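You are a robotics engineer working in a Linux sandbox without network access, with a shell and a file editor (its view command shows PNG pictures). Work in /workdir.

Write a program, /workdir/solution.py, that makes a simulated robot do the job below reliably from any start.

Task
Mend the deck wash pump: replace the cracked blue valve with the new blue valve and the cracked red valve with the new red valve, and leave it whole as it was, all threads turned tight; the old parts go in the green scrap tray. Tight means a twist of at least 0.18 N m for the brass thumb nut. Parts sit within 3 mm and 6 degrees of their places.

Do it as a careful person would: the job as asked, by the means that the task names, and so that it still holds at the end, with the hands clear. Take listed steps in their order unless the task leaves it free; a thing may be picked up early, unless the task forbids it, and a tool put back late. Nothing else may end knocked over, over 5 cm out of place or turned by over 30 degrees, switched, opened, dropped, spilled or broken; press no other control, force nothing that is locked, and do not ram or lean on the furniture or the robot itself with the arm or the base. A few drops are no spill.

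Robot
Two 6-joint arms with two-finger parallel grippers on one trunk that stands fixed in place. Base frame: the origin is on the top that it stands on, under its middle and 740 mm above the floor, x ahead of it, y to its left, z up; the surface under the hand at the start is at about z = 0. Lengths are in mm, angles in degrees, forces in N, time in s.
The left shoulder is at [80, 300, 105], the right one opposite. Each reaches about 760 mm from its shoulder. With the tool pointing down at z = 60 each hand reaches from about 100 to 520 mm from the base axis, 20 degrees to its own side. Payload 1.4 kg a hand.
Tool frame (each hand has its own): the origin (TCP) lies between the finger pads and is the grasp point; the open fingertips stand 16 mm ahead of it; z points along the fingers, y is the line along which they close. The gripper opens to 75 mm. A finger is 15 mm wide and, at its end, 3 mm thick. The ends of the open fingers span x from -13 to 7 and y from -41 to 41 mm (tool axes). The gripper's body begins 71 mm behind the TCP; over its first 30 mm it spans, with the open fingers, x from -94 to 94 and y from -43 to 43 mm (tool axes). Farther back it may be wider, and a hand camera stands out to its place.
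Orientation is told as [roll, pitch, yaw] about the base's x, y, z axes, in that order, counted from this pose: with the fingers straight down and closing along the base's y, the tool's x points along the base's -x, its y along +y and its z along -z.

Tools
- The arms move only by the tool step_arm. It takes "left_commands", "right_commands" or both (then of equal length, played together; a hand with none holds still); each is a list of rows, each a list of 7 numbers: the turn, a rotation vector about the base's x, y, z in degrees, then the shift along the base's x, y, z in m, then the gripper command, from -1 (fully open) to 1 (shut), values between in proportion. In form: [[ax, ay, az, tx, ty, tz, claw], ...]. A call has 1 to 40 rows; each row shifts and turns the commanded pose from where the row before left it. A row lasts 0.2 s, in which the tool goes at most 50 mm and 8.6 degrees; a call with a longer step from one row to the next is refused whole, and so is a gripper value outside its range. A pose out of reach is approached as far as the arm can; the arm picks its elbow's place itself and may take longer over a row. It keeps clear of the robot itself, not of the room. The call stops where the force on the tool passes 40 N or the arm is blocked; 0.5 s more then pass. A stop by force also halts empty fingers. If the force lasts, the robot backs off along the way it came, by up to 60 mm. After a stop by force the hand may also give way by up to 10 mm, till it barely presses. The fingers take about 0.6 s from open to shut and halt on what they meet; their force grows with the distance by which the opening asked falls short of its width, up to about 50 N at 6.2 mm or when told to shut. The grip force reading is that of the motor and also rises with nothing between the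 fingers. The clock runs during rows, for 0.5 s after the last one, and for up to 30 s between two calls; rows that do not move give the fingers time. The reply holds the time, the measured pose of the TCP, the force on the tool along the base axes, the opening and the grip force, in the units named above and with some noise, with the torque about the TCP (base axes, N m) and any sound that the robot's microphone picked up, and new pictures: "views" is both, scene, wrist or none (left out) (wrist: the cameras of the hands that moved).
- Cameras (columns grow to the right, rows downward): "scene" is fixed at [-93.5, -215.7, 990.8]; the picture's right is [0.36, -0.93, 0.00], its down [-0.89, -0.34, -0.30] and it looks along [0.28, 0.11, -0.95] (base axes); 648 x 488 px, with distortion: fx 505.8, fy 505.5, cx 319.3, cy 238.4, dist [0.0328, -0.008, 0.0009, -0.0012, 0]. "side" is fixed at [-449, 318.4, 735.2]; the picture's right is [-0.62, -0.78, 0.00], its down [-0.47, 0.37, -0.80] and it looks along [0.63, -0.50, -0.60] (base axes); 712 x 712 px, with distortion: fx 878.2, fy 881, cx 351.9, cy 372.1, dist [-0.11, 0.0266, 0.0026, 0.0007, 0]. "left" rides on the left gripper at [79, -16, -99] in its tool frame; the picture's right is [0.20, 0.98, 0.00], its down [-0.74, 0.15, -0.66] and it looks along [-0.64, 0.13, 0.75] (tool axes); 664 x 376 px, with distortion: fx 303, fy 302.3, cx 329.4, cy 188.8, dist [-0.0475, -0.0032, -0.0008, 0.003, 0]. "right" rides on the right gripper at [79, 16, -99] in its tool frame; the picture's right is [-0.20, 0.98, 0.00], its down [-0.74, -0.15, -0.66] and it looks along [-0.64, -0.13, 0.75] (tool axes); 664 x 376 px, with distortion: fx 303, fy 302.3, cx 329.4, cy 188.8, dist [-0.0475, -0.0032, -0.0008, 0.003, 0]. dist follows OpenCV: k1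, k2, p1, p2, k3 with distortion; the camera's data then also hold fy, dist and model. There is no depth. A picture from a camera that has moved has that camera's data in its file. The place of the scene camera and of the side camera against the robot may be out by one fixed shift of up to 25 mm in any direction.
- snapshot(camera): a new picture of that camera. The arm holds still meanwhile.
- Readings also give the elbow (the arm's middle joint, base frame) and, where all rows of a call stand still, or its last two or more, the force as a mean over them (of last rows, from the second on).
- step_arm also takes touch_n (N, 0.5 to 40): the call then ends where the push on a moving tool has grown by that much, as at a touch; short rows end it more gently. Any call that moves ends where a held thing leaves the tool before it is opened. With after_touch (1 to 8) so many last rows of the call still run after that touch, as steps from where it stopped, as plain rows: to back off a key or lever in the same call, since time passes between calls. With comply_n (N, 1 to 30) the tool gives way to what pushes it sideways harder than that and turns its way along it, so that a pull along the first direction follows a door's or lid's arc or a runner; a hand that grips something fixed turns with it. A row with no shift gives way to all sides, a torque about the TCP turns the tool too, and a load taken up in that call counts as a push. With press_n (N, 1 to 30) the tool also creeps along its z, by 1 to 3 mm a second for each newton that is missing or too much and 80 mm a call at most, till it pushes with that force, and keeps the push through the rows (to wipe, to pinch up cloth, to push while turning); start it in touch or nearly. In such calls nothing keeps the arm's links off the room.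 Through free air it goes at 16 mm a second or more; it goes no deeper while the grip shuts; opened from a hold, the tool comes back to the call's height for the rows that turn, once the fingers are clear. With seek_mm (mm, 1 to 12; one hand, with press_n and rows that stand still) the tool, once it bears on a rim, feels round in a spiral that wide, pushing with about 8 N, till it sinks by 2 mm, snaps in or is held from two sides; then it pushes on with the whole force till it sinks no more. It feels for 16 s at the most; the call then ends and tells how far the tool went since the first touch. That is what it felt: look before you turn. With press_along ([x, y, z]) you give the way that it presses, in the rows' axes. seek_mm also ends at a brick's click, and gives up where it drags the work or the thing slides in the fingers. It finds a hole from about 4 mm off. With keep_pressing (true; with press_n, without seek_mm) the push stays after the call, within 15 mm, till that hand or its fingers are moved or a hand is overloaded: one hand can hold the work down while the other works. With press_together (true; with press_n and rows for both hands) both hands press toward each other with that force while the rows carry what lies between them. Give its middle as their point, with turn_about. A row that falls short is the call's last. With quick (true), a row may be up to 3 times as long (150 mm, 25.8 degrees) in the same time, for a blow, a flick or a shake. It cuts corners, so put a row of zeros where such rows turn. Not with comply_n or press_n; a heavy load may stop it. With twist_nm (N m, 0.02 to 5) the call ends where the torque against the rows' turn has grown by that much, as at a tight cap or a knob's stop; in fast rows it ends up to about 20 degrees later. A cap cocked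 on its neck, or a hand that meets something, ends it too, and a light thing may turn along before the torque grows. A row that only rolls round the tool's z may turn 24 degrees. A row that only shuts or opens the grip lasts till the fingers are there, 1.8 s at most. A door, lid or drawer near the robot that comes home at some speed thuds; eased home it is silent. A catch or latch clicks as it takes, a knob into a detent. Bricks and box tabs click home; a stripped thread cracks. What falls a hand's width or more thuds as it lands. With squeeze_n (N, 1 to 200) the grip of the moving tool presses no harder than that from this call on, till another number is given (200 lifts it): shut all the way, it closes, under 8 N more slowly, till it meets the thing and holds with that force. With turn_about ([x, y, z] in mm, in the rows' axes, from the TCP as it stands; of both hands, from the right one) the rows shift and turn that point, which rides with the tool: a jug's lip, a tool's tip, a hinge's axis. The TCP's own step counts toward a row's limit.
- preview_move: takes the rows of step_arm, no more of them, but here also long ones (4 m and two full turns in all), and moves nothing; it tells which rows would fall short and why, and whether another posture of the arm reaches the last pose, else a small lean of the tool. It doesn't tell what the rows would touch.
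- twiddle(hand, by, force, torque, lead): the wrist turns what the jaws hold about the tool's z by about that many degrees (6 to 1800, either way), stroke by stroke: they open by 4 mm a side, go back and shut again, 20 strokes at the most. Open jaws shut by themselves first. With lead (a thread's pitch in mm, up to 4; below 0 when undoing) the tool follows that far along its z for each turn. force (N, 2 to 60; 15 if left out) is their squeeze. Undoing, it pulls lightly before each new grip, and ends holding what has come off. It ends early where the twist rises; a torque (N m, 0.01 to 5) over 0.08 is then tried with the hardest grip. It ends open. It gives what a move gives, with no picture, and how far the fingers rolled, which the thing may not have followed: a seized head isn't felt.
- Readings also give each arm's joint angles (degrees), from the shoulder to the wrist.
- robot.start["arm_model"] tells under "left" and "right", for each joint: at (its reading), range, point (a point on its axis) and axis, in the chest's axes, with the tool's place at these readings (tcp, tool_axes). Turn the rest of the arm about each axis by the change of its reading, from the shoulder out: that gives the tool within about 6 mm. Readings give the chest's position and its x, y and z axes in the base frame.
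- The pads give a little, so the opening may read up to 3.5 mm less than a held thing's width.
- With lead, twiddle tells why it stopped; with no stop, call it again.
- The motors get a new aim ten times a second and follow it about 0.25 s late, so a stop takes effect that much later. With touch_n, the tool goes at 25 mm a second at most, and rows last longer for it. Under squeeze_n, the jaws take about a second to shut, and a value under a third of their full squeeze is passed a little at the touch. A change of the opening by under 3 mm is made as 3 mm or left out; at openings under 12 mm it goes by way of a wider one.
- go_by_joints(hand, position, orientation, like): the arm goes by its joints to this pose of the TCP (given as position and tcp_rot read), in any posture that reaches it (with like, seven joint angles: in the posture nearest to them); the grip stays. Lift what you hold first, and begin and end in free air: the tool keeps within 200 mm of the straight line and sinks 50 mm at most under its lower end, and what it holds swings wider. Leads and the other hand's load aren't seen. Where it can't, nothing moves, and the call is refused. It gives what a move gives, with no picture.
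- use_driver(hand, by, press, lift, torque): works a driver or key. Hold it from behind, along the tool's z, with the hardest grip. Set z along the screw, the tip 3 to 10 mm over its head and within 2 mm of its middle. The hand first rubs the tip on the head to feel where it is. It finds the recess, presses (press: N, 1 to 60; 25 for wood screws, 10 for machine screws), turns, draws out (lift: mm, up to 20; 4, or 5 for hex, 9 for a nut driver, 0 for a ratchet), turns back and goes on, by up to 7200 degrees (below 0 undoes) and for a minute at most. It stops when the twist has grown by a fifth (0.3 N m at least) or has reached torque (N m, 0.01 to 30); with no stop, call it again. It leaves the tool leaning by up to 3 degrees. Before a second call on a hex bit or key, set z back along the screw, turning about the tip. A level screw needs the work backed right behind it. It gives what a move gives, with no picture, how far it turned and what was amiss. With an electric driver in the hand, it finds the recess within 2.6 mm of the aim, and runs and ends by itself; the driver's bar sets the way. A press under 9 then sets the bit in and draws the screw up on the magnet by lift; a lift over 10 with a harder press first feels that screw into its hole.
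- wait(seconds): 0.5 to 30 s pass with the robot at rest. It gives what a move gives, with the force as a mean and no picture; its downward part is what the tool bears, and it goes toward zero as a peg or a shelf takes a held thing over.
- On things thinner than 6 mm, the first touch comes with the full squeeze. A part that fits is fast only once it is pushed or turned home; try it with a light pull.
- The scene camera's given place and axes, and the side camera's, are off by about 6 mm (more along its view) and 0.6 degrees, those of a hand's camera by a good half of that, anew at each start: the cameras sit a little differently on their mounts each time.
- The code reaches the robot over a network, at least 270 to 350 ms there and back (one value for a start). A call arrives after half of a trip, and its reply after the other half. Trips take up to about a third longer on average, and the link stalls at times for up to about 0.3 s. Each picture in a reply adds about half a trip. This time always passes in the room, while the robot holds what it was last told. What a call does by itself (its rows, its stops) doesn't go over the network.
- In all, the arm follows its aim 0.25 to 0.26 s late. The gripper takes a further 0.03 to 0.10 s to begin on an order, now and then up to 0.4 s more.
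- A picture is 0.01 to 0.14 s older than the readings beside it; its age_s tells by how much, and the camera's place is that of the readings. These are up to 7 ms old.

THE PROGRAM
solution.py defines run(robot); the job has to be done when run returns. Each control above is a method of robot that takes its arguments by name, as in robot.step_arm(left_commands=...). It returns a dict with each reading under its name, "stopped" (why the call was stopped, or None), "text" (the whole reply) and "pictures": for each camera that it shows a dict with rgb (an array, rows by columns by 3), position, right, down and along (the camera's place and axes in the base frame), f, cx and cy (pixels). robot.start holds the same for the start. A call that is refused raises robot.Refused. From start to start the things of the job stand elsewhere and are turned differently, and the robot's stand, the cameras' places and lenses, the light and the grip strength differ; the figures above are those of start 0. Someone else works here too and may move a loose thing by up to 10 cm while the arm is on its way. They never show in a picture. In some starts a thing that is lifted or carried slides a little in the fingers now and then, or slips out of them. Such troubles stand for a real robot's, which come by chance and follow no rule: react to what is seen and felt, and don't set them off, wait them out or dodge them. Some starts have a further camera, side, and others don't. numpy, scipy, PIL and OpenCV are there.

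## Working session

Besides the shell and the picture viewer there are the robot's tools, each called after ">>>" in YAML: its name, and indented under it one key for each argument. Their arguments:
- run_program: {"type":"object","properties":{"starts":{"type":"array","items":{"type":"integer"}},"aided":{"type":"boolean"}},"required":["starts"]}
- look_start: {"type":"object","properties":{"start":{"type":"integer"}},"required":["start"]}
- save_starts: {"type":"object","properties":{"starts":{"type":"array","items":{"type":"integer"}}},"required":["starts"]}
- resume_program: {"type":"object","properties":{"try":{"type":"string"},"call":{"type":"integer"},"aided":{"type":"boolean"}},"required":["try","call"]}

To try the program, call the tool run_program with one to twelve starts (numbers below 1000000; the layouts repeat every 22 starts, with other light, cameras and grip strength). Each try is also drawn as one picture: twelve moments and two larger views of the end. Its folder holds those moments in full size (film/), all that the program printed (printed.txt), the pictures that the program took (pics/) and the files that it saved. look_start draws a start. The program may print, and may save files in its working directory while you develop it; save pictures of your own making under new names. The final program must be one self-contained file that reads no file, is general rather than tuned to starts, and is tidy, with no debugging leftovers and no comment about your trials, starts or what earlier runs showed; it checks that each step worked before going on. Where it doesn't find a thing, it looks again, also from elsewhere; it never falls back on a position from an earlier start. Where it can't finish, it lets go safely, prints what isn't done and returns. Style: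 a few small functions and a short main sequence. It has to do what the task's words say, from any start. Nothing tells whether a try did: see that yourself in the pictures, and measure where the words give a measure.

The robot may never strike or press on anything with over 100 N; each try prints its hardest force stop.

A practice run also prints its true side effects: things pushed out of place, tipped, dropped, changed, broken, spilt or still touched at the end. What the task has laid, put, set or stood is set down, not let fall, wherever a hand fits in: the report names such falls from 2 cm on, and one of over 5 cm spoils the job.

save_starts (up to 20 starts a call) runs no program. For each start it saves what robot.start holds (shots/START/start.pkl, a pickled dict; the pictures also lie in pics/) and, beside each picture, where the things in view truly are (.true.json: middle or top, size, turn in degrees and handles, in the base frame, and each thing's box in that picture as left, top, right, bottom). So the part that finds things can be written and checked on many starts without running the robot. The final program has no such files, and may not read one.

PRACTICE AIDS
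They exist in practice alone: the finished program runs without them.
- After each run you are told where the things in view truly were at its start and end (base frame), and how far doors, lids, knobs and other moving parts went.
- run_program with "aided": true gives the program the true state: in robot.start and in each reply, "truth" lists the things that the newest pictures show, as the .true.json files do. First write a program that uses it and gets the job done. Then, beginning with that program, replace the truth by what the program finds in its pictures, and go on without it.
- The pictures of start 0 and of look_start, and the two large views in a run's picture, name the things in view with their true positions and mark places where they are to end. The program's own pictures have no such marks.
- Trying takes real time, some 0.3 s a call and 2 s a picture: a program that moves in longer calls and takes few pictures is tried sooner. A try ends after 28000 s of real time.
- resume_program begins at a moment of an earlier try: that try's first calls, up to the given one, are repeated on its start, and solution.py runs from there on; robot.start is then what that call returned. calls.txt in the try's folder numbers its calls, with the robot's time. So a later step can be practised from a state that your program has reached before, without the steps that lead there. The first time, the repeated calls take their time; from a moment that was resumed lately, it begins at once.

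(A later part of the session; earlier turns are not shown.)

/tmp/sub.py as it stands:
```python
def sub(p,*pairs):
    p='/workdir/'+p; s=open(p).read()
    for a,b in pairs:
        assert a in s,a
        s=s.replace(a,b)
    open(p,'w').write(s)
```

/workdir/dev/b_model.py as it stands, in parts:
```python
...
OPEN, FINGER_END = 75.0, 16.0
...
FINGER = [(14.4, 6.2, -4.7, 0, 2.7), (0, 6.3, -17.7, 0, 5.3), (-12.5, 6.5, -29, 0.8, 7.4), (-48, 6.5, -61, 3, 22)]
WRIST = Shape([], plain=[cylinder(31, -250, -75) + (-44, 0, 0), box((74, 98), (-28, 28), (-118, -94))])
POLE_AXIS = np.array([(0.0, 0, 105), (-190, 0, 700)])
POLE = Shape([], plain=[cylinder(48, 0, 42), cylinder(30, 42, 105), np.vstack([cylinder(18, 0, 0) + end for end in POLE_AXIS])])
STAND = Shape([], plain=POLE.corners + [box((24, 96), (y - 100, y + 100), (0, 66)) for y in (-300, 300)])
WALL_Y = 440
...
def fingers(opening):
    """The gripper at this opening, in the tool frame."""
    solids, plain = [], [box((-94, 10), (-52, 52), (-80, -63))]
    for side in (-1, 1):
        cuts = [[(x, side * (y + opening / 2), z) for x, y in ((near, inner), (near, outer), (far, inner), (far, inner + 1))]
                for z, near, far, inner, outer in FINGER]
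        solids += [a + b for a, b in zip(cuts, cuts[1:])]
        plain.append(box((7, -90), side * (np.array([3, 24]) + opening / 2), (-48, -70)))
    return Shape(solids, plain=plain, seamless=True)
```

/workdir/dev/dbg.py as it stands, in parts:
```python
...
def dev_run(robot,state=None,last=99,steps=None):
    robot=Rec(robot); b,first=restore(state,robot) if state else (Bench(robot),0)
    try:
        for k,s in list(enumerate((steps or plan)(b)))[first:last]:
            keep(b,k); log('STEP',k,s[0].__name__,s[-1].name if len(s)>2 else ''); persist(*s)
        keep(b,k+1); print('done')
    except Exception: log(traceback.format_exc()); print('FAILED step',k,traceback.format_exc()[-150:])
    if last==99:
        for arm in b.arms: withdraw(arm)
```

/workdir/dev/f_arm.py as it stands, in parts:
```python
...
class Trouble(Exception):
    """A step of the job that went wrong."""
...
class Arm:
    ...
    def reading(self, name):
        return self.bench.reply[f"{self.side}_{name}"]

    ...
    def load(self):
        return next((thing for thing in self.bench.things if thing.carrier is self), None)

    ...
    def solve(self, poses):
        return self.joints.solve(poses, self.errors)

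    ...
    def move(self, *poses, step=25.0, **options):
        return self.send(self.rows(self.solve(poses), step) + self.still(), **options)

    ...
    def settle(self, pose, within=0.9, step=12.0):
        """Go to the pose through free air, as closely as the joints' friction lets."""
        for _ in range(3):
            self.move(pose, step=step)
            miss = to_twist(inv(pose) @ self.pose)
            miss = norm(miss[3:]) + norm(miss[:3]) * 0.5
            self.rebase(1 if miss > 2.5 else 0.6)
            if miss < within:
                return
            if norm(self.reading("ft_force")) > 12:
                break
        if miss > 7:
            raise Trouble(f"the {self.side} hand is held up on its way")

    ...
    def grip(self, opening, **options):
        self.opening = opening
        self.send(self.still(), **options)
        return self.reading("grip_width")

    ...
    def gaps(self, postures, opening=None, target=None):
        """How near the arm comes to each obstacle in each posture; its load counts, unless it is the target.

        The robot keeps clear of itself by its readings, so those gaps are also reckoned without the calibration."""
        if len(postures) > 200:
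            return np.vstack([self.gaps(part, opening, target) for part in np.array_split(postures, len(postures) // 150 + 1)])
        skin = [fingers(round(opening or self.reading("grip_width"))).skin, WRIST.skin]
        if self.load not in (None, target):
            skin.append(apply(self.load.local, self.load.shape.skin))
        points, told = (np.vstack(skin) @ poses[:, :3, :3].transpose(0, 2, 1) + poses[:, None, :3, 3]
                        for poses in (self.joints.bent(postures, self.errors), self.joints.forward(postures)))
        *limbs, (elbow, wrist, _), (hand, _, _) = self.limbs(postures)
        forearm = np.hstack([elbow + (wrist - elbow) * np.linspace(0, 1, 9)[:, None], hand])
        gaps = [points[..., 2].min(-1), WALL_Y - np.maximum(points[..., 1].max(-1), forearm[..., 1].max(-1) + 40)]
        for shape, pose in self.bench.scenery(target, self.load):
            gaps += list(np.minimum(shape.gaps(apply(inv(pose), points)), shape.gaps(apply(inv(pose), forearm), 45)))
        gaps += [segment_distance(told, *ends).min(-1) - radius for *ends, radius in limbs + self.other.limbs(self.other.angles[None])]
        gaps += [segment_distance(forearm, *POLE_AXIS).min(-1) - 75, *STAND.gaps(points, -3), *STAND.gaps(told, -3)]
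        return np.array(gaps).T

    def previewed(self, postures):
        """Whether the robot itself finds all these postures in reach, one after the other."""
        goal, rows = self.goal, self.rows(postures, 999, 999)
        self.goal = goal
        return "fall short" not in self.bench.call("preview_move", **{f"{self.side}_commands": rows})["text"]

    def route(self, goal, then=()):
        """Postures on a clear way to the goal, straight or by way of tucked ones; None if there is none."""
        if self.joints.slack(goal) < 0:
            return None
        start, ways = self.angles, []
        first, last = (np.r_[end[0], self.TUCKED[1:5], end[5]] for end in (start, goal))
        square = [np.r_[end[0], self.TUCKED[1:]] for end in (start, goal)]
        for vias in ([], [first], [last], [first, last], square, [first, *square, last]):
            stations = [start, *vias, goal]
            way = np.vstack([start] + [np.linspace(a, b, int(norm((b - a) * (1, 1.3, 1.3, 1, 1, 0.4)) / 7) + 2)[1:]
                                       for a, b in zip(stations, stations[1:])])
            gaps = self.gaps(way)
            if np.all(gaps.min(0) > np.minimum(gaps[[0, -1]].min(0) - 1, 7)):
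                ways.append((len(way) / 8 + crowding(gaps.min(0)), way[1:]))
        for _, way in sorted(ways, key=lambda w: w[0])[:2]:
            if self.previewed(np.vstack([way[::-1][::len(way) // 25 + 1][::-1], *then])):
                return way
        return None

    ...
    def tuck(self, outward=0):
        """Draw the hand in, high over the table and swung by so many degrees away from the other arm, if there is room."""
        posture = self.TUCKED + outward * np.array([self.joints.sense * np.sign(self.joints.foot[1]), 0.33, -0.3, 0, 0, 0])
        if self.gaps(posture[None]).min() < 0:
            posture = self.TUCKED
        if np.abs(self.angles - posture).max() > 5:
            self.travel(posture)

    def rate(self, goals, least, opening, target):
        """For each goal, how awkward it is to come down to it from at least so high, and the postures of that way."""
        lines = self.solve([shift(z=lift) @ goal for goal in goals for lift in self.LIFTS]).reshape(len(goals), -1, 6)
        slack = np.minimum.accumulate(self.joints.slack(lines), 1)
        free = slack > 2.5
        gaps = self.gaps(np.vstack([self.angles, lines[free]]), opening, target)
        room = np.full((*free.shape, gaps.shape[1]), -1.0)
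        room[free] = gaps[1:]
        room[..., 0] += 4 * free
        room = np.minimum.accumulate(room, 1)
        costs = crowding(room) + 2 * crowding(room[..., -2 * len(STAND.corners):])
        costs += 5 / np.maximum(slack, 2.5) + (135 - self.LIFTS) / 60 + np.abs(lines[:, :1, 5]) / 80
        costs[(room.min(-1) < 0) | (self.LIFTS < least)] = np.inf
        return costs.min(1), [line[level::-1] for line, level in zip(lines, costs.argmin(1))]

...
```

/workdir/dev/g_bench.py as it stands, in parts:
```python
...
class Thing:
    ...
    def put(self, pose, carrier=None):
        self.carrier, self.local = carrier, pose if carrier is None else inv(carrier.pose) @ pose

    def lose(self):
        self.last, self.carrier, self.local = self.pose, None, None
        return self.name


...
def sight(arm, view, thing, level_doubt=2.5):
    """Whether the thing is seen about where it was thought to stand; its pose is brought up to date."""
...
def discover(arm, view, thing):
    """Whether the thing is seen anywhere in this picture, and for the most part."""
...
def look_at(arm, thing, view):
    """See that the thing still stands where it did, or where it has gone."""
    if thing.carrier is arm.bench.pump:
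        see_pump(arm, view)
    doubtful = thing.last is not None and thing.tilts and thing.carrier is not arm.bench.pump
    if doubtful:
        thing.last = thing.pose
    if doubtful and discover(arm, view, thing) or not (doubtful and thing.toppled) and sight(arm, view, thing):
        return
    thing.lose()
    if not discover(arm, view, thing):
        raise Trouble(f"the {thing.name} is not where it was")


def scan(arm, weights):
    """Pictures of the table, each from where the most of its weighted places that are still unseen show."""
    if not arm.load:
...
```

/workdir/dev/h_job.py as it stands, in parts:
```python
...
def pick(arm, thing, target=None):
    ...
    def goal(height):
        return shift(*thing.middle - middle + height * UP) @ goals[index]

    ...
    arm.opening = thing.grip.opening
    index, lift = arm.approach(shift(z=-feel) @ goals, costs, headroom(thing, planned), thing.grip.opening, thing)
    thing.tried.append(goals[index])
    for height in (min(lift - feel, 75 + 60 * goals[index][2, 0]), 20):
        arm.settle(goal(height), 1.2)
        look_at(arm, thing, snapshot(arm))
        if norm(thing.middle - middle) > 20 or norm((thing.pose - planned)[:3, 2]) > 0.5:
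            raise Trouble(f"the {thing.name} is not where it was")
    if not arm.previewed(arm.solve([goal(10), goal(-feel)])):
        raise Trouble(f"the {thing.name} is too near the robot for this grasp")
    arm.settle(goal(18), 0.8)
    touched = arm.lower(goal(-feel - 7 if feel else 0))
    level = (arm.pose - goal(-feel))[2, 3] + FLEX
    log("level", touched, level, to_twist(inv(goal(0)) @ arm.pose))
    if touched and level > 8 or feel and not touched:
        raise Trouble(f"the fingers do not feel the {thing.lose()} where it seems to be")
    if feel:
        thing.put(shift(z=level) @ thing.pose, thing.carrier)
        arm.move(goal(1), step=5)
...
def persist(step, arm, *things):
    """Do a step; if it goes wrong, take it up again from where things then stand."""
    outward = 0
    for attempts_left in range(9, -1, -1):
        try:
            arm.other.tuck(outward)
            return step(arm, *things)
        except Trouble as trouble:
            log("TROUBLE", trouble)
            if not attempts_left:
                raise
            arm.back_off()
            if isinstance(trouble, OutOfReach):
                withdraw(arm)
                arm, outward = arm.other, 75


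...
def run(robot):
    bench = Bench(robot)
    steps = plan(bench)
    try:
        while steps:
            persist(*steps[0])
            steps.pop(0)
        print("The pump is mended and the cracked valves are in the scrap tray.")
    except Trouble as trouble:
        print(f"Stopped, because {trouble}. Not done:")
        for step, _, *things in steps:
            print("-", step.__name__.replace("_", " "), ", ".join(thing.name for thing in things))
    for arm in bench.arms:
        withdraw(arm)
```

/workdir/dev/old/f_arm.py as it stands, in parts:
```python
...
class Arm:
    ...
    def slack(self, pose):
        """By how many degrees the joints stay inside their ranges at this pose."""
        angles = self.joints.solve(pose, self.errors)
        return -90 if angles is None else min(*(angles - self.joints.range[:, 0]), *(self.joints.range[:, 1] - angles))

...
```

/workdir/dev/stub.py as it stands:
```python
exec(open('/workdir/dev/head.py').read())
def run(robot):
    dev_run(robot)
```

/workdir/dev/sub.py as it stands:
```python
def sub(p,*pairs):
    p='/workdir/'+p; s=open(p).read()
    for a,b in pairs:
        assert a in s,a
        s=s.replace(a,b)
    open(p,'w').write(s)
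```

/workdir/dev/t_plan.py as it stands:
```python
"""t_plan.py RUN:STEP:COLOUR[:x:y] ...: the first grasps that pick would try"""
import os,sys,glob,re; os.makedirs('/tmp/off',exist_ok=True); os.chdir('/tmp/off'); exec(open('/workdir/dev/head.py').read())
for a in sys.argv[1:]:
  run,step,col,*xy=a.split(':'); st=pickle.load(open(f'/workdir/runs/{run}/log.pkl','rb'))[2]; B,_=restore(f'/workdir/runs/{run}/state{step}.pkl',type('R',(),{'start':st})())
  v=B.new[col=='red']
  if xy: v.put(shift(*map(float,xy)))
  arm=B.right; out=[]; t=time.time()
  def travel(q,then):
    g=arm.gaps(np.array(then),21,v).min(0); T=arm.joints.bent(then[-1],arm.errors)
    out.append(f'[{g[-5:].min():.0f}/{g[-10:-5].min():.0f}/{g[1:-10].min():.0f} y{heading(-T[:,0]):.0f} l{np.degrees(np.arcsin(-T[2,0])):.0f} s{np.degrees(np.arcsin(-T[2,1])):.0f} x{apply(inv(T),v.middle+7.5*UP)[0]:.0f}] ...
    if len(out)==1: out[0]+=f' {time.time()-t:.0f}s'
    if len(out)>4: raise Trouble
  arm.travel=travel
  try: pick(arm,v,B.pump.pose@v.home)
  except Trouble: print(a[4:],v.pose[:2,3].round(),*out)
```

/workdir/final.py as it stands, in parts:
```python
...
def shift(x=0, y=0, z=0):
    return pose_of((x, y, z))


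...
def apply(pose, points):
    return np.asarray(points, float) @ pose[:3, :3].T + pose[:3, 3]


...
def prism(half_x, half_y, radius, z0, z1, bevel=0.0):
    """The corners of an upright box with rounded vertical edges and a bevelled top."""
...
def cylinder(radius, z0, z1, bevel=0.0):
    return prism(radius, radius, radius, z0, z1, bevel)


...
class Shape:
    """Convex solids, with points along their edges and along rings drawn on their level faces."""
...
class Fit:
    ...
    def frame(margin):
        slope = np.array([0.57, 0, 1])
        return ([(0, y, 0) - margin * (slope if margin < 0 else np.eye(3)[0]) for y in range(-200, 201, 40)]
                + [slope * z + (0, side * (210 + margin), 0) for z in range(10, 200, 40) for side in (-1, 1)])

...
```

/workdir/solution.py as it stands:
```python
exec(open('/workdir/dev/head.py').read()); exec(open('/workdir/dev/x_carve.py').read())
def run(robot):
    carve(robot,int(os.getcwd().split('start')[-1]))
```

View /workdir/view/m.png

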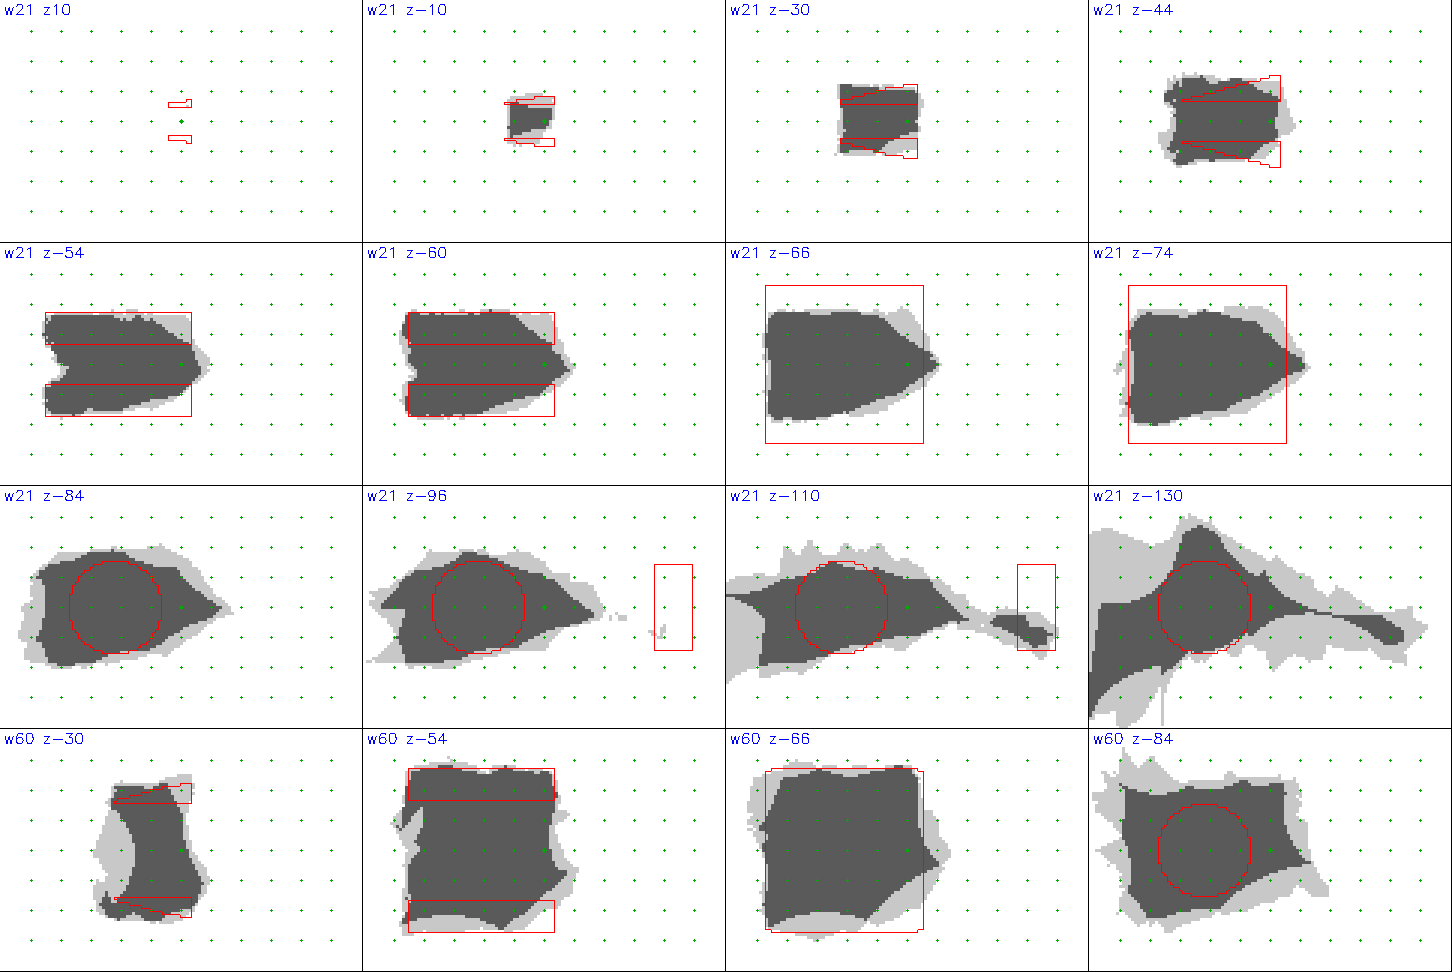

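```bash
cd /workdir && python - <<'EOF'
import sys; sys.path.insert(0,'dev')
from sub import sub
sub('dev/b_model.py',
('''WRIST = Shape([], plain=[cylinder(31, -250, -75) + (-44, 0, 0), box((74, 98), (-28, 28), (-118, -94))])
''',''),
('''[box((24, 96), (y - 100, y + 100), (0, 66)) for y in (-300, 300)])''','''[prism(46, 115, 46, 0, 61) + (61, y, 0) for y in (-300, 300)])'''),
('''    return Shape(solids, plain=plain, seamless=True)
''','''    return Shape(solids, plain=plain, seamless=True)


@functools.lru_cache(None)
def hand_skin(opening):
    """Points on the room that the gripper, its camera and the wrist take up, in the tool frame."""
    solids = [box((-94, 10), (-40, 40), (-100, -63)), box((72, 94), (-28, 28), (-120, -96)), cylinder(31, -250, -75) + (-44, 0, 0)]
    for side in (-1, 1):
        cuts = [box((near, far), side * (np.array([inner, outer]) + opening / 2), [z]) for z, near, far, inner, outer in FINGER]
        solids += [*map(np.vstack, zip(cuts, cuts[1:])), box((7, -92), side * (np.array([3, 24]) + opening / 2), (-48, -75))]
    return Shape([], plain=solids).skin
'''))
sub('dev/f_arm.py',
('''[fingers(round(opening or self.reading("grip_width"))).skin, WRIST.skin]''','''[hand_skin(round(opening or self.reading("grip_width")))]'''),
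('''*STAND.gaps(points, -3), *STAND.gaps(told, -3)]''','''*STAND.gaps(points), *STAND.gaps(told, -2)]'''),
('''            self.move(pose, step=step)
''','''            self.move(pose, step=step, touch_n=10)
'''),
('''    def route(self, goal''','''    def has_room(self, goal, target):
        """Whether the hand can come down to the goal at the target."""
        postures = self.solve([shift(z=lift) @ goal for lift in (20, 10, 0)])
        return self.joints.slack(postures).min() > 0 and self.gaps(postures, None, target)[:, 1:].min() > -2 and self.previewed(postures)

    def route(self, goal'''),
('''    def rate(self''','''    def draw_back(self):
        """Leave the first posture sideways and with the fingers shut, since something may stand close beside them."""
        self.grip(0)
        self.move(shift(y=self.joints.foot[1] / 10) @ self.pose)
        self.tuck(8)
        self.grip(OPEN)

    def rate(self'''))
sub('dev/h_job.py',
('''    if not arm.previewed(arm.solve([goal(10), goal(-feel)])):
        raise Trouble(f"the {thing.name} is too near the robot for this grasp")
''','''        if not arm.has_room(goal(-feel), thing):
            raise Trouble(f"there is no room for this grasp on the {thing.name}")
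'''),
('range(9, -1, -1)','range(11, -1, -1)'),
('''    try:
        while steps:''','''    try:
        for arm in bench.arms:
            arm.draw_back()
        while steps:'''))
sub('dev/dbg.py',('''    try:
        for k,s in''','''    try:
        for arm in b.arms*(not state): arm.draw_back()
        for k,s in'''))
EOF
python - <<'EOF'
import os; os.chdir('/tmp/off'); exec(open('/workdir/dev/head.py').read())
A=pickle.load(open('/tmp/off/all.pkl','rb')); print(len(hand_skin(21)))
for Y in(-200,200):
  for blocked in(1,0):
    g=[min(x[0] for x in STAND.gaps(apply(T,hand_skin(w))[None])[3:]) for y,w,T,x,why in A if y==Y and bool(why)==blocked and (not why or 'body' in why)]; print(Y,blocked,len(g),np.percentile(g,[2,10,25,50,75,90,98]).round(1))
EOF
python dev/t_plan.py 023_start55:8:red:87:-175 023_start57:6:blue 023_start19:8:red 023_start8:8:red 023_start15:6:blue 023_start65:6:blue 023_start65:8:red; grep -E "valve [01]|^level|TROUBLE" runs/026_start77/out.txt | grep -A30 -m1 "level" | tail -n +3 | cut -c1-135 | head -24
```

```text
586
-200 1 782 [-9.5 -4.2 -1.1  1.4  8.2 19.5 27.2]
-200 0 122 [-24.8 -17.2  -9.7  -2.7   3.7   9.9  14.6]
200 1 668 [-5.7 -2.9 -0.7  0.4  1.8  3.3  5.9]
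200 0 51 [-8.9 -3.6 -1.5  2.6  5.9  9.9 19.1]
start55:8:red:87:-175 [  87. -175.] [3/5/9 y120 l-12 s-8 x3] 19s [5/3/8 y-0 l-24 s0 x4] [4/4/12 y150 l12 s-16 x-1] [5/4/10 y150 l24 s-15 x-1] [5/4/13 y-30 l-12 s16 x-2]
start57:6:blue [  51. -175.] [10/7/12 y106 l-12 s-8 x3] 19s [9/6/12 y91 l-12 s0 x3] [8/6/12 y91 l-12 s-8 x3] [7/4/12 y121 l0 s-16 x3] [6/2/14 y106 l-12 s-8 x-1]
start19:8:red [  51. -166.] [25/17/2 y102 l-0 s-0 x3] 18s [25/7/11 y132 l0 s-0 x3] [25/6/41 y177 l-24 s-7 x-1] [19/2/13 y-3 l12 s8 x-2] [25/5/38 y162 l-24 s0 x-1]
start8:8:red [ 103. -185.] [10/10/13 y29 l-0 s8 x3] 19s [6/5/13 y29 l-0 s8 x-2] [7/8/13 y14 l-12 s-8 x3] [6/9/7 y74 l-12 s8 x3] [10/10/0 y29 l-0 s-0 x3]
start15:6:blue [ 123. -243.] [10/12/12 y-3 l-12 s8 x3] 17s [9/9/9 y-18 l-12 s8 x3] [10/8/8 y-18 l-24 s0 x4] [10/9/1 y-18 l-12 s-0 x3] [8/11/2 y-3 l0 s8 x3]
start65:6:blue [  19. -185.] [19/9/20 y152 l-12 s-0 x3] 19s [17/7/34 y167 l-12 s-0 x3] [18/9/11 y152 l-0 s0 x3] [21/12/9 y137 l-12 s-0 x3] [17/7/45 y167 l-12 s-8 x3]
start65:8:red [ 123. -226.] [11/12/12 y-2 l0 s8 x3] 17s [12/11/4 y-2 l0 s-0 x3] [12/11/8 y-2 l-12 s-0 x3] [11/12/11 y-2 l-12 s8 x3] [9/9/8 y-17 l-12 s-0 x3]
[d023 #63] new blue valve 0.34 23 col 0.87 t0 d [0.04 0.1  0.46] true [44.0, -75.0, 145.0] y-99 t2 err [2.2 0.9 3.1]
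[d024 #68] new blue valve 0.40 27 col 0.84 t0 d [ 0.07 -0.34  0.41] true [362.0, -277.0, 46.0] y-144 t1 err [-1.5 -1.9 -4.1]
[d025 #72] new blue valve 0.49 48 col 0.83 t0 d [ 1.15 -0.76 -4.39] true [364.0, -278.0, 13.0] y-144 t0 err [-0.4 -2.1 -4.9]
[d026 #218] new red valve 0.02 2 col 0.00 t0 d [5.59 7.56 0.16] true [161.0, -160.0, 13.0] y-124 t0 err [-65.1 -12.4  -0.3]
[d027 #218] new red valve 0.00 0 col 0.00 t0 d [0. 0. 0.] true [161.0, -160.0, 13.0] y-124 t0 err [-5.  89.5 89.5]
[d028 #218] new red valve 0.44 71 col 0.93 t0 d [-2.25  3.49 -0.  ] true [161.0, -160.0, 13.0] y-124 t0 err [-1.4 -2.4 -0.5]
[d029 #218] new red valve 0.18 21 col 0.86 t90 d [13.75 -7.34  0.  ] true [161.0, -160.0, 13.0] y-124 t0 err [-1.9 -1.4 -1.3]
[d030 #218] new red valve 0.16 25 col 0.73 t110 d [ 4.3  12.34  0.  ] true [161.0, -160.0, 13.0] y-124 t0 err [-0.7 -3.7 -2.2]
[d031 #218] new red valve 0.14 18 col 0.65 t180 d [ 1.13 -7.2  -0.  ] true [161.0, -160.0, 13.0] y-124 t0 err [  2.  -13.1  -1.3]
TROUBLE the new red valve is not where it was
[d032 #224] new red valve 0.00 0 col 0.00 t0 d [0. 0. 0.] true [161.0, -160.0, 13.0] y-124 t0 err [-5.  89.5 89.5]
[d033 #224] new red valve 0.51 45 col 0.88 t0 d [-3.01  1.21  0.  ] true [161.0, -160.0, 13.0] y-124 t0 err [ 1.3 -1.4 -0.5]
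[d034 #224] new red valve 0.23 15 col 0.81 t90 d [20.27 -4.44  0.  ] true [161.0, -160.0, 13.0] y-124 t0 err [ 1.  -1.4 -1.3]
[d035 #224] new red valve 0.36 21 col 0.83 t110 d [17.54 -3.46  0.  ] true [161.0, -160.0, 13.0] y-124 t0 err [-0.4 -0.8 -2.2]
[d036 #224] new red valve 0.25 15 col 0.75 t180 d [ 2.4  -2.11 -0.  ] true [161.0, -160.0, 13.0] y-124 t0 err [ 6.7 -4.8 -1.3]
[d037 #227] new red valve 0.00 0 col 0.00 t0 d [0. 0. 0.] true [161.0, -160.0, 13.0] y-124 t0 err [-5.  89.5 89.5]
[d038 #227] new red valve 0.51 49 col 0.76 t0 d [-4.64  2.11  0.  ] true [161.0, -160.0, 13.0] y-124 t0 err [ 0.7 -0.7 -0.5]
[d039 #227] new red valve 0.25 18 col 0.73 t90 d [18.2  -3.26  0.  ] true [161.0, -160.0, 13.0] y-124 t0 err [-0.2 -0.5 -1.3]
[d040 #227] new red valve 0.33 20 col 0.76 t110 d [16.26 -2.72  0.  ] true [161.0, -160.0, 13.0] y-124 t0 err [-0.7 -0.4 -2.2]
[d041 #227] new red valve 0.23 16 col 0.67 t180 d [ 2.06 -2.99 -0.  ] true [161.0, -160.0, 13.0] y-124 t0 err [ 7.4 -5.8 -1.3]
level False -4.544313133469782 [0.03 0.3  0.07 1.6  1.48 8.27]
TROUBLE the fingers do not feel the new red valve where it seems to be
[d043 #239] new red valve 0.00 0 col 0.00 t0 d [0. 0. 0.] true [161.0, -158.0, 13.0] y-124 t0 err [-5.  87.5 89.5]
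[d044 #239] new red valve 0.45 30 col 0.93 t0 d [-0.25 -1.73  0.  ] true [161.0, -158.0, 13.0] y-124 t0 err [ 0.4 -4.1 -0.5]
```

```bash
cd /workdir && python - <<'EOF'
import sys; sys.path.insert(0,'dev')
from sub import sub
sub('dev/g_bench.py',
('''    doubtful = thing.last is not None and thing.tilts and thing.carrier is not arm.bench.pump
    if doubtful:
        thing.last = thing.pose
    if doubtful and discover(arm, view, thing) or not (doubtful and thing.toppled) and sight(arm, view, thing):
        return
    thing.lose()
    if not discover(arm, view, thing):
        raise Trouble(f"the {thing.name} is not where it was")
''','''    doubtful = thing.last is not None and thing.tilts and thing.carrier is not arm.bench.pump
    if not doubtful and sight(arm, view, thing):
        return
    place = thing.pose, thing.carrier
    thing.lose()
    if discover(arm, view, thing):
        sight(arm, view, thing)
        return
    thing.put(*place)
    if thing.toppled or not sight(arm, view, thing):
        raise Trouble(f"the {thing.lose()} is not where it was")
'''))
EOF
cp dev/stub.py solution.py; python dev/t_smoke.py 0 2>&1 | tail -3
```

```text
0 [ 320.04 -139.96] [289.96 269.95] [229.96 130.03] 696.5 44s
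```

>>> run_program:
  starts: [55,57,19,78,74,50,81,87]
  aided: true

```text
start 55: the program ran to its end; ended at 1092 s after 505 calls; force stops 0; side effects: none; picture: runs/029_start55/film.png
truly, at the start (base frame, mm): deck wash pump middle [156.0, -46.0, 65.0], turned -103.0 degrees; new blue valve middle [49.0, -79.0, 13.0], turned -100.0 degrees; new red valve middle [87.0, -175.0, 13.0], turned -128.0 degrees; black pump head middle [158.0, -47.0, 120.0], turned -103.0 degrees; brass thumb nut middle [171.0, 10.0, 130.0], turned -103.0 degrees; brass thumb nut middle [146.0, -103.0, 130.0], turned -103.0 degrees; green scrap tray top [221.0, -246.0, 4.0], turned 77.0 degrees; green scrap tray middle [221.0, -246.0, 13.0], turned -103.0 degrees; brown plug middle [342.0, -523.0, 7.0], turned 0.0 degrees; purple plug middle [256.0, -523.0, 7.0], turned 0.0 degrees; orange plug middle [299.0, -547.0, 7.0], turned 0.0 degrees; pump leaflet middle [503.0, 7.0, 133.0], turned -98.0 degrees; grey plug middle [213.0, -547.0, 7.0], turned 0.0 degrees
truly, at the end (base frame, mm): deck wash pump middle [156.0, -46.0, 65.0], turned -103.0 degrees; new blue valve middle [163.0, -25.0, 102.0], turned 6.0 degrees; new red valve middle [153.0, -70.0, 102.0], turned 168.0 degrees; black pump head middle [158.0, -46.0, 120.0], turned -103.0 degrees; brass thumb nut middle [171.0, 10.0, 130.0], turned -158.0 degrees; brass thumb nut middle [146.0, -104.0, 130.0], turned -118.0 degrees; cracked blue valve middle [216.0, -268.0, 17.0], turned -105.0 degrees; cracked red valve middle [227.0, -224.0, 17.0], turned -120.0 degrees; green scrap tray top [221.0, -246.0, 4.0], turned 77.0 degrees; green scrap tray middle [221.0, -246.0, 13.0], turned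 -103.0 degrees; purple plug middle [256.0, -523.0, 7.0], turned 0.0 degrees; grey plug middle [213.0, -547.0, 7.0], turned 0.0 degrees; brown plug middle [342.0, -523.0, 7.0], turned 0.0 degrees; orange plug middle [299.0, -547.0, 7.0], turned 0.0 degrees; pump leaflet middle [503.0, 7.0, 133.0], turned -98.0 degrees
done

start 57: the program ran to its end; ended at 949 s after 476 calls; force stops 0; side effects: none; picture: runs/029_start57/film.png
truly, at the start (base frame, mm): deck wash pump middle [163.0, -40.0, 65.0], turned -110.0 degrees; new blue valve middle [49.0, -168.0, 13.0], turned -68.0 degrees; new red valve middle [40.0, -70.0, 13.0], turned -122.0 degrees; black pump head middle [165.0, -41.0, 120.0], turned -110.0 degrees; brass thumb nut middle [186.0, 13.0, 130.0], turned -110.0 degrees; brass thumb nut middle [145.0, -95.0, 130.0], turned -110.0 degrees; green scrap tray top [217.0, -242.0, 4.0], turned 84.0 degrees; green scrap tray middle [217.0, -242.0, 13.0], turned -96.0 degrees; brown plug middle [342.0, -523.0, 7.0], turned 0.0 degrees; purple plug middle [256.0, -523.0, 7.0], turned 0.0 degrees; orange plug middle [299.0, -547.0, 7.0], turned 0.0 degrees; grey plug middle [213.0, -547.0, 7.0], turned 0.0 degrees; pump leaflet middle [449.0, -40.0, 133.0], turned -97.0 degrees
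truly, at the end (base frame, mm): deck wash pump middle [163.0, -40.0, 65.0], turned -110.0 degrees; new blue valve middle [173.0, -19.0, 103.0], turned 146.0 degrees; new red valve middle [24.0, -64.0, 10.0], turned -35.0 degrees; black pump head middle [240.0, 140.0, 20.0], turned -59.0 degrees; brass thumb nut middle [301.0, 268.0, 8.0], turned 170.0 degrees; brass thumb nut middle [272.0, -121.0, 8.0], turned 115.0 degrees; cracked blue valve middle [216.0, -261.0, 17.0], turned -104.0 degrees; cracked red valve middle [223.0, -215.0, 17.0], turned -105.0 degrees; green scrap tray top [217.0, -242.0, 4.0], turned 84.0 degrees; green scrap tray middle [217.0, -242.0, 13.0], turned -96.0 degrees; purple plug middle [256.0, -523.0, 7.0], turned 0.0 degrees; grey plug middle [213.0, -547.0, 7.0], turned 0.0 degrees; brown plug middle [342.0, -523.0, 7.0], turned 0.0 degrees; orange plug middle [299.0, -547.0, 7.0], turned 0.0 degrees; pump leaflet middle [449.0, -40.0, 133.0], turned -97.0 degrees
FAILED step 8 tch
  File "h_job", line 64, in pick
  File "f_arm", line 273, in approach
<run_path>.OutOfReach: the left hand finds no way in for the new red valve

start 19: the program ran to its end; ended at 1042 s after 472 calls; force stops 0; side effects: none; picture: runs/029_start19/film.png
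truly, at the start (base frame, mm): deck wash pump middle [151.0, -48.0, 65.0], turned -73.0 degrees; new blue valve middle [-61.0, -136.0, 13.0], turned -109.0 degrees; new red valve middle [46.0, -176.0, 13.0], turned -67.0 degrees; black pump head middle [154.0, -47.0, 120.0], turned -73.0 degrees; brass thumb nut middle [137.0, 8.0, 130.0], turned -73.0 degrees; brass thumb nut middle [171.0, -103.0, 130.0], turned -73.0 degrees; green scrap tray top [181.0, -258.0, 4.0], turned 74.0 degrees; green scrap tray middle [181.0, -258.0, 13.0], turned -106.0 degrees; brown plug middle [292.0, -523.0, 7.0], turned 0.0 degrees; pump leaflet middle [408.0, 0.0, 133.0], turned -93.0 degrees; orange plug middle [249.0, -547.0, 7.0], turned 0.0 degrees; purple plug middle [206.0, -523.0, 7.0], turned 0.0 degrees; grey plug middle [163.0, -547.0, 7.0], turned 0.0 degrees
truly, at the end (base frame, mm): deck wash pump middle [152.0, -48.0, 65.0], turned -73.0 degrees; new blue valve middle [147.0, -26.0, 102.0], turned 162.0 degrees; new red valve middle [161.0, -70.0, 102.0], turned 99.0 degrees; black pump head middle [154.0, -47.0, 120.0], turned -73.0 degrees; brass thumb nut middle [137.0, 8.0, 130.0], turned -128.0 degrees; brass thumb nut middle [171.0, -103.0, 130.0], turned -99.0 degrees; cracked blue valve middle [188.0, -236.0, 17.0], turned -90.0 degrees; cracked red valve middle [177.0, -283.0, 17.0], turned 90.0 degrees; green scrap tray top [181.0, -258.0, 4.0], turned 74.0 degrees; green scrap tray middle [181.0, -258.0, 13.0], turned -106.0 degrees; purple plug middle [206.0, -523.0, 7.0], turned 0.0 degrees; brown plug middle [292.0, -523.0, 7.0], turned 0.0 degrees; orange plug middle [249.0, -547.0, 7.0], turned 0.0 degrees; grey plug middle [163.0, -547.0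, 7.0], turned 0.0 degrees; pump leaflet middle [408.0, 0.0, 133.0], turned -93.0 degrees
done

start 78: the program ran to its end; ended at 982 s after 480 calls; force stops 0; side effects: none; picture: runs/029_start78/film.png
truly, at the start (base frame, mm): deck wash pump middle [154.0, -37.0, 65.0], turned -85.0 degrees; new blue valve middle [-1.0, -150.0, 13.0], turned -121.0 degrees; new red valve middle [75.0, -167.0, 13.0], turned -63.0 degrees; black pump head middle [157.0, -37.0, 120.0], turned -85.0 degrees; brass thumb nut middle [152.0, 21.0, 130.0], turned -85.0 degrees; brass thumb nut middle [162.0, -95.0, 130.0], turned -85.0 degrees; green scrap tray top [177.0, -218.0, 4.0], turned 92.0 degrees; pump leaflet middle [377.0, 48.0, 133.0], turned -84.0 degrees; green scrap tray middle [177.0, -218.0, 13.0], turned -88.0 degrees; brown plug middle [292.0, -523.0, 7.0], turned 0.0 degrees; orange plug middle [249.0, -547.0, 7.0], turned 0.0 degrees; purple plug middle [206.0, -523.0, 7.0], turned 0.0 degrees; grey plug middle [163.0, -547.0, 7.0], turned 0.0 degrees
truly, at the end (base frame, mm): deck wash pump middle [153.0, -39.0, 65.0], turned -86.0 degrees; new blue valve middle [154.0, -16.0, 102.0], turned 150.0 degrees; black pump head middle [156.0, -39.0, 120.0], turned -87.0 degrees; brass thumb nut middle [152.0, 19.0, 130.0], turned -135.0 degrees; brass thumb nut middle [160.0, -97.0, 130.0], turned -127.0 degrees; cracked blue valve middle [180.0, -196.0, 17.0], turned -180.0 degrees; cracked red valve middle [179.0, -235.0, 17.0], turned -90.0 degrees; green scrap tray top [177.0, -218.0, 4.0], turned 92.0 degrees; green scrap tray middle [177.0, -218.0, 13.0], turned -88.0 degrees; purple plug middle [206.0, -523.0, 7.0],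 turned 0.0 degrees; brown plug middle [292.0, -523.0, 7.0], turned 0.0 degrees; orange plug middle [249.0, -547.0, 7.0], turned 0.0 degrees; pump leaflet middle [377.0, 48.0, 133.0], turned -84.0 degrees; grey plug middle [163.0, -547.0, 7.0], turned 0.0 degrees
done

start 74: the program ran to its end; ended at 1174 s after 548 calls; force stops 0; side effects: none; picture: runs/029_start74/film.png
truly, at the start (base frame, mm): deck wash pump middle [186.0, -39.0, 65.0], turned -67.0 degrees; new blue valve middle [61.0, -87.0, 13.0], turned -63.0 degrees; new red valve middle [99.0, -190.0, 13.0], turned -87.0 degrees; black pump head middle [189.0, -38.0, 120.0], turned -67.0 degrees; brass thumb nut middle [166.0, 16.0, 130.0], turned -67.0 degrees; brass thumb nut middle [212.0, -91.0, 130.0], turned -67.0 degrees; green scrap tray top [250.0, -219.0, 4.0], turned 102.0 degrees; green scrap tray middle [250.0, -219.0, 13.0], turned -78.0 degrees; brown plug middle [342.0, -523.0, 7.0], turned 0.0 degrees; purple plug middle [256.0, -523.0, 7.0], turned 0.0 degrees; orange plug middle [299.0, -547.0, 7.0], turned 0.0 degrees; pump leaflet middle [452.0, 35.0, 133.0], turned -88.0 degrees; grey plug middle [213.0, -547.0, 7.0], turned 0.0 degrees
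truly, at the end (base frame, mm): deck wash pump middle [187.0, -39.0, 65.0], turned -67.0 degrees; new blue valve middle [180.0, -17.0, 102.0], turned -14.0 degrees; new red valve middle [198.0, -60.0, 102.0], turned -4.0 degrees; black pump head middle [189.0, -38.0, 120.0], turned -67.0 degrees; brass thumb nut middle [166.0, 15.0, 130.0], turned -113.0 degrees; brass thumb nut middle [213.0, -91.0, 130.0], turned -94.0 degrees; cracked blue valve middle [245.0, -196.0, 17.0], turned -149.0 degrees; cracked red valve middle [258.0, -239.0, 17.0], turned -164.0 degrees; green scrap tray top [250.0, -219.0, 4.0], turned 102.0 degrees; green scrap tray middle [250.0, -219.0, 13.0], turned -78.0 degrees; purple plug middle [256.0, -523.0, 7.0], turned 0.0 degrees; grey plug middle [213.0, -547.0, 7.0], turned 0.0 degrees; brown plug middle [342.0, -523.0, 7.0], turned 0.0 degrees; orange plug middle [299.0, -547.0, 7.0], turned 0.0 degrees; pump leaflet middle [452.0, 35.0, 133.0], turned -88.0 degrees
done

start 50: the program ran to its end; ended at 1123 s after 550 calls; force stops 0; side effects: none; picture: runs/029_start50/film.png
truly, at the start (base frame, mm): deck wash pump middle [166.0, -16.0, 65.0], turned -96.0 degrees; new blue valve middle [-92.0, -104.0, 13.0], turned -97.0 degrees; new red valve middle [76.0, -133.0, 13.0], turned -97.0 degrees; black pump head middle [168.0, -17.0, 120.0], turned -96.0 degrees; brass thumb nut middle [174.0, 41.0, 130.0], turned -96.0 degrees; brass thumb nut middle [162.0, -74.0, 130.0], turned -96.0 degrees; green scrap tray top [166.0, -237.0, 4.0], turned 91.0 degrees; green scrap tray middle [166.0, -237.0, 13.0], turned -89.0 degrees; brown plug middle [292.0, -523.0, 7.0], turned 0.0 degrees; pump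 leaflet middle [405.0, -58.0, 133.0], turned -81.0 degrees; purple plug middle [206.0, -523.0, 7.0], turned 0.0 degrees; orange plug middle [249.0, -547.0, 7.0], turned 0.0 degrees; grey plug middle [163.0, -547.0, 7.0], turned 0.0 degrees
truly, at the end (base frame, mm): deck wash pump middle [169.0, -15.0, 65.0], turned -98.0 degrees; new blue valve middle [175.0, 7.0, 102.0], turned -167.0 degrees; black pump head middle [172.0, -15.0, 120.0], turned -98.0 degrees; brass thumb nut middle [180.0, 42.0, 130.0], turned -132.0 degrees; brass thumb nut middle [164.0, -73.0, 130.0], turned -13.0 degrees; cracked blue valve middle [166.0, -212.0, 17.0], turned -89.0 degrees; cracked red valve middle [168.0, -261.0, 17.0], turned 106.0 degrees; green scrap tray top [166.0, -237.0, 4.0], turned 91.0 degrees; green scrap tray middle [166.0, -237.0, 13.0], turned -89.0 degrees; purple plug middle [206.0, -523.0, 7.0], turned 0.0 degrees; brown plug middle [292.0, -523.0, 7.0], turned 0.0 degrees; orange plug middle [249.0, -547.0, 7.0], turned 0.0 degrees; grey plug middle [163.0, -547.0, 7.0], turned 0.0 degrees; pump leaflet middle [405.0, -58.0, 133.0], turned -81.0 degrees
done

start 81: the program ran to its end; ended at 1190 s after 567 calls; force stops 0; side effects: none; picture: runs/029_start81/film.png
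truly, at the start (base frame, mm): deck wash pump middle [153.0, -18.0, 65.0], turned -88.0 degrees; new blue valve middle [117.0, -250.0, 13.0], turned -93.0 degrees; new red valve middle [27.0, -167.0, 13.0], turned -63.0 degrees; black pump head middle [155.0, -18.0, 120.0], turned -88.0 degrees; brass thumb nut middle [154.0, 40.0, 130.0], turned -88.0 degrees; brass thumb nut middle [157.0, -76.0, 130.0], turned -88.0 degrees; green scrap tray top [221.0, -180.0, 4.0], turned 124.0 degrees; green scrap tray middle [221.0, -180.0, 13.0], turned -56.0 degrees; brown plug middle [342.0, -523.0, 7.0], turned 0.0 degrees; purple plug middle [256.0, -523.0, 7.0], turned 0.0 degrees; orange plug middle [299.0, -547.0, 7.0], turned 0.0 degrees; pump leaflet middle [494.0, -12.0, 133.0], turned -107.0 degrees; grey plug middle [213.0, -547.0, 7.0], turned 0.0 degrees
truly, at the end (base frame, mm): deck wash pump middle [154.0, -17.0, 65.0], turned -89.0 degrees; new red valve middle [157.0, -41.0, 102.0], turned 104.0 degrees; black pump head middle [155.0, -17.0, 120.0], turned -89.0 degrees; brass thumb nut middle [155.0, 41.0, 130.0], turned -138.0 degrees; brass thumb nut middle [157.0, -75.0, 130.0], turned -92.0 degrees; cracked blue valve middle [212.0, -160.0, 17.0], turned -135.0 degrees; cracked red valve middle [236.0, -199.0, 17.0], turned -150.0 degrees; green scrap tray top [220.0, -180.0, 4.0], turned 124.0 degrees; green scrap tray middle [220.0, -180.0, 13.0], turned -56.0 degrees; purple plug middle [256.0, -523.0, 7.0], turned 0.0 degrees; grey plug middle [213.0, -547.0, 7.0], turned 0.0 degrees; brown plug middle [342.0, -523.0, 7.0], turned 0.0 degrees; orange plug middle [299.0, -547.0, 7.0], turned 0.0 degrees; pump leaflet middle [494.0, -12.0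, 133.0], turned -107.0 degrees
done

start 87: the program ran to its end; ended at 1116 s after 528 calls; force stops 0; side effects: none; picture: runs/029_start87/film.png
truly, at the start (base frame, mm): deck wash pump middle [150.0, -24.0, 65.0], turned -98.0 degrees; new blue valve middle [13.0, -188.0, 13.0], turned -76.0 degrees; new red valve middle [120.0, -224.0, 13.0], turned -57.0 degrees; black pump head middle [152.0, -24.0, 120.0], turned -98.0 degrees; brass thumb nut middle [161.0, 33.0, 130.0], turned -98.0 degrees; brass thumb nut middle [144.0, -82.0, 130.0], turned -98.0 degrees; green scrap tray top [209.0, -256.0, 4.0], turned 79.0 degrees; green scrap tray middle [209.0, -256.0, 13.0], turned -101.0 degrees; pump leaflet middle [456.0, 35.0, 133.0], turned -100.0 degrees; brown plug middle [292.0, -523.0, 7.0], turned 0.0 degrees; purple plug middle [206.0, -523.0, 7.0], turned 0.0 degrees; grey plug middle [163.0, -547.0, 7.0], turned 0.0 degrees
truly, at the end (base frame, mm): deck wash pump middle [150.0, -24.0, 65.0], turned -99.0 degrees; new blue valve middle [156.0, -1.0, 102.0], turned 81.0 degrees; new red valve middle [148.0, -47.0, 102.0], turned 24.0 degrees; black pump head middle [151.0, -24.0, 120.0], turned -99.0 degrees; brass thumb nut middle [161.0, 33.0, 130.0], turned -153.0 degrees; brass thumb nut middle [143.0, -82.0, 130.0], turned -125.0 degrees; cracked blue valve middle [207.0, -275.0, 17.0], turned -105.0 degrees; cracked red valve middle [215.0, -231.0, 17.0], turned -104.0 degrees; green scrap tray top [209.0, -256.0, 4.0], turned 79.0 degrees; green scrap tray middle [209.0, -256.0, 13.0], turned -101.0 degrees; purple plug middle [206.0, -523.0, 7.0], turned 0.0 degrees; brown plug middle [292.0, -523.0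, 7.0], turned 0.0 degrees; orange plug middle [249.0, -547.0, 7.0], turned 0.0 degrees; grey plug middle [163.0, -547.0, 7.0], turned 0.0 degrees; pump leaflet middle [456.0, 35.0, 133.0], turned -100.0 degrees
done
```

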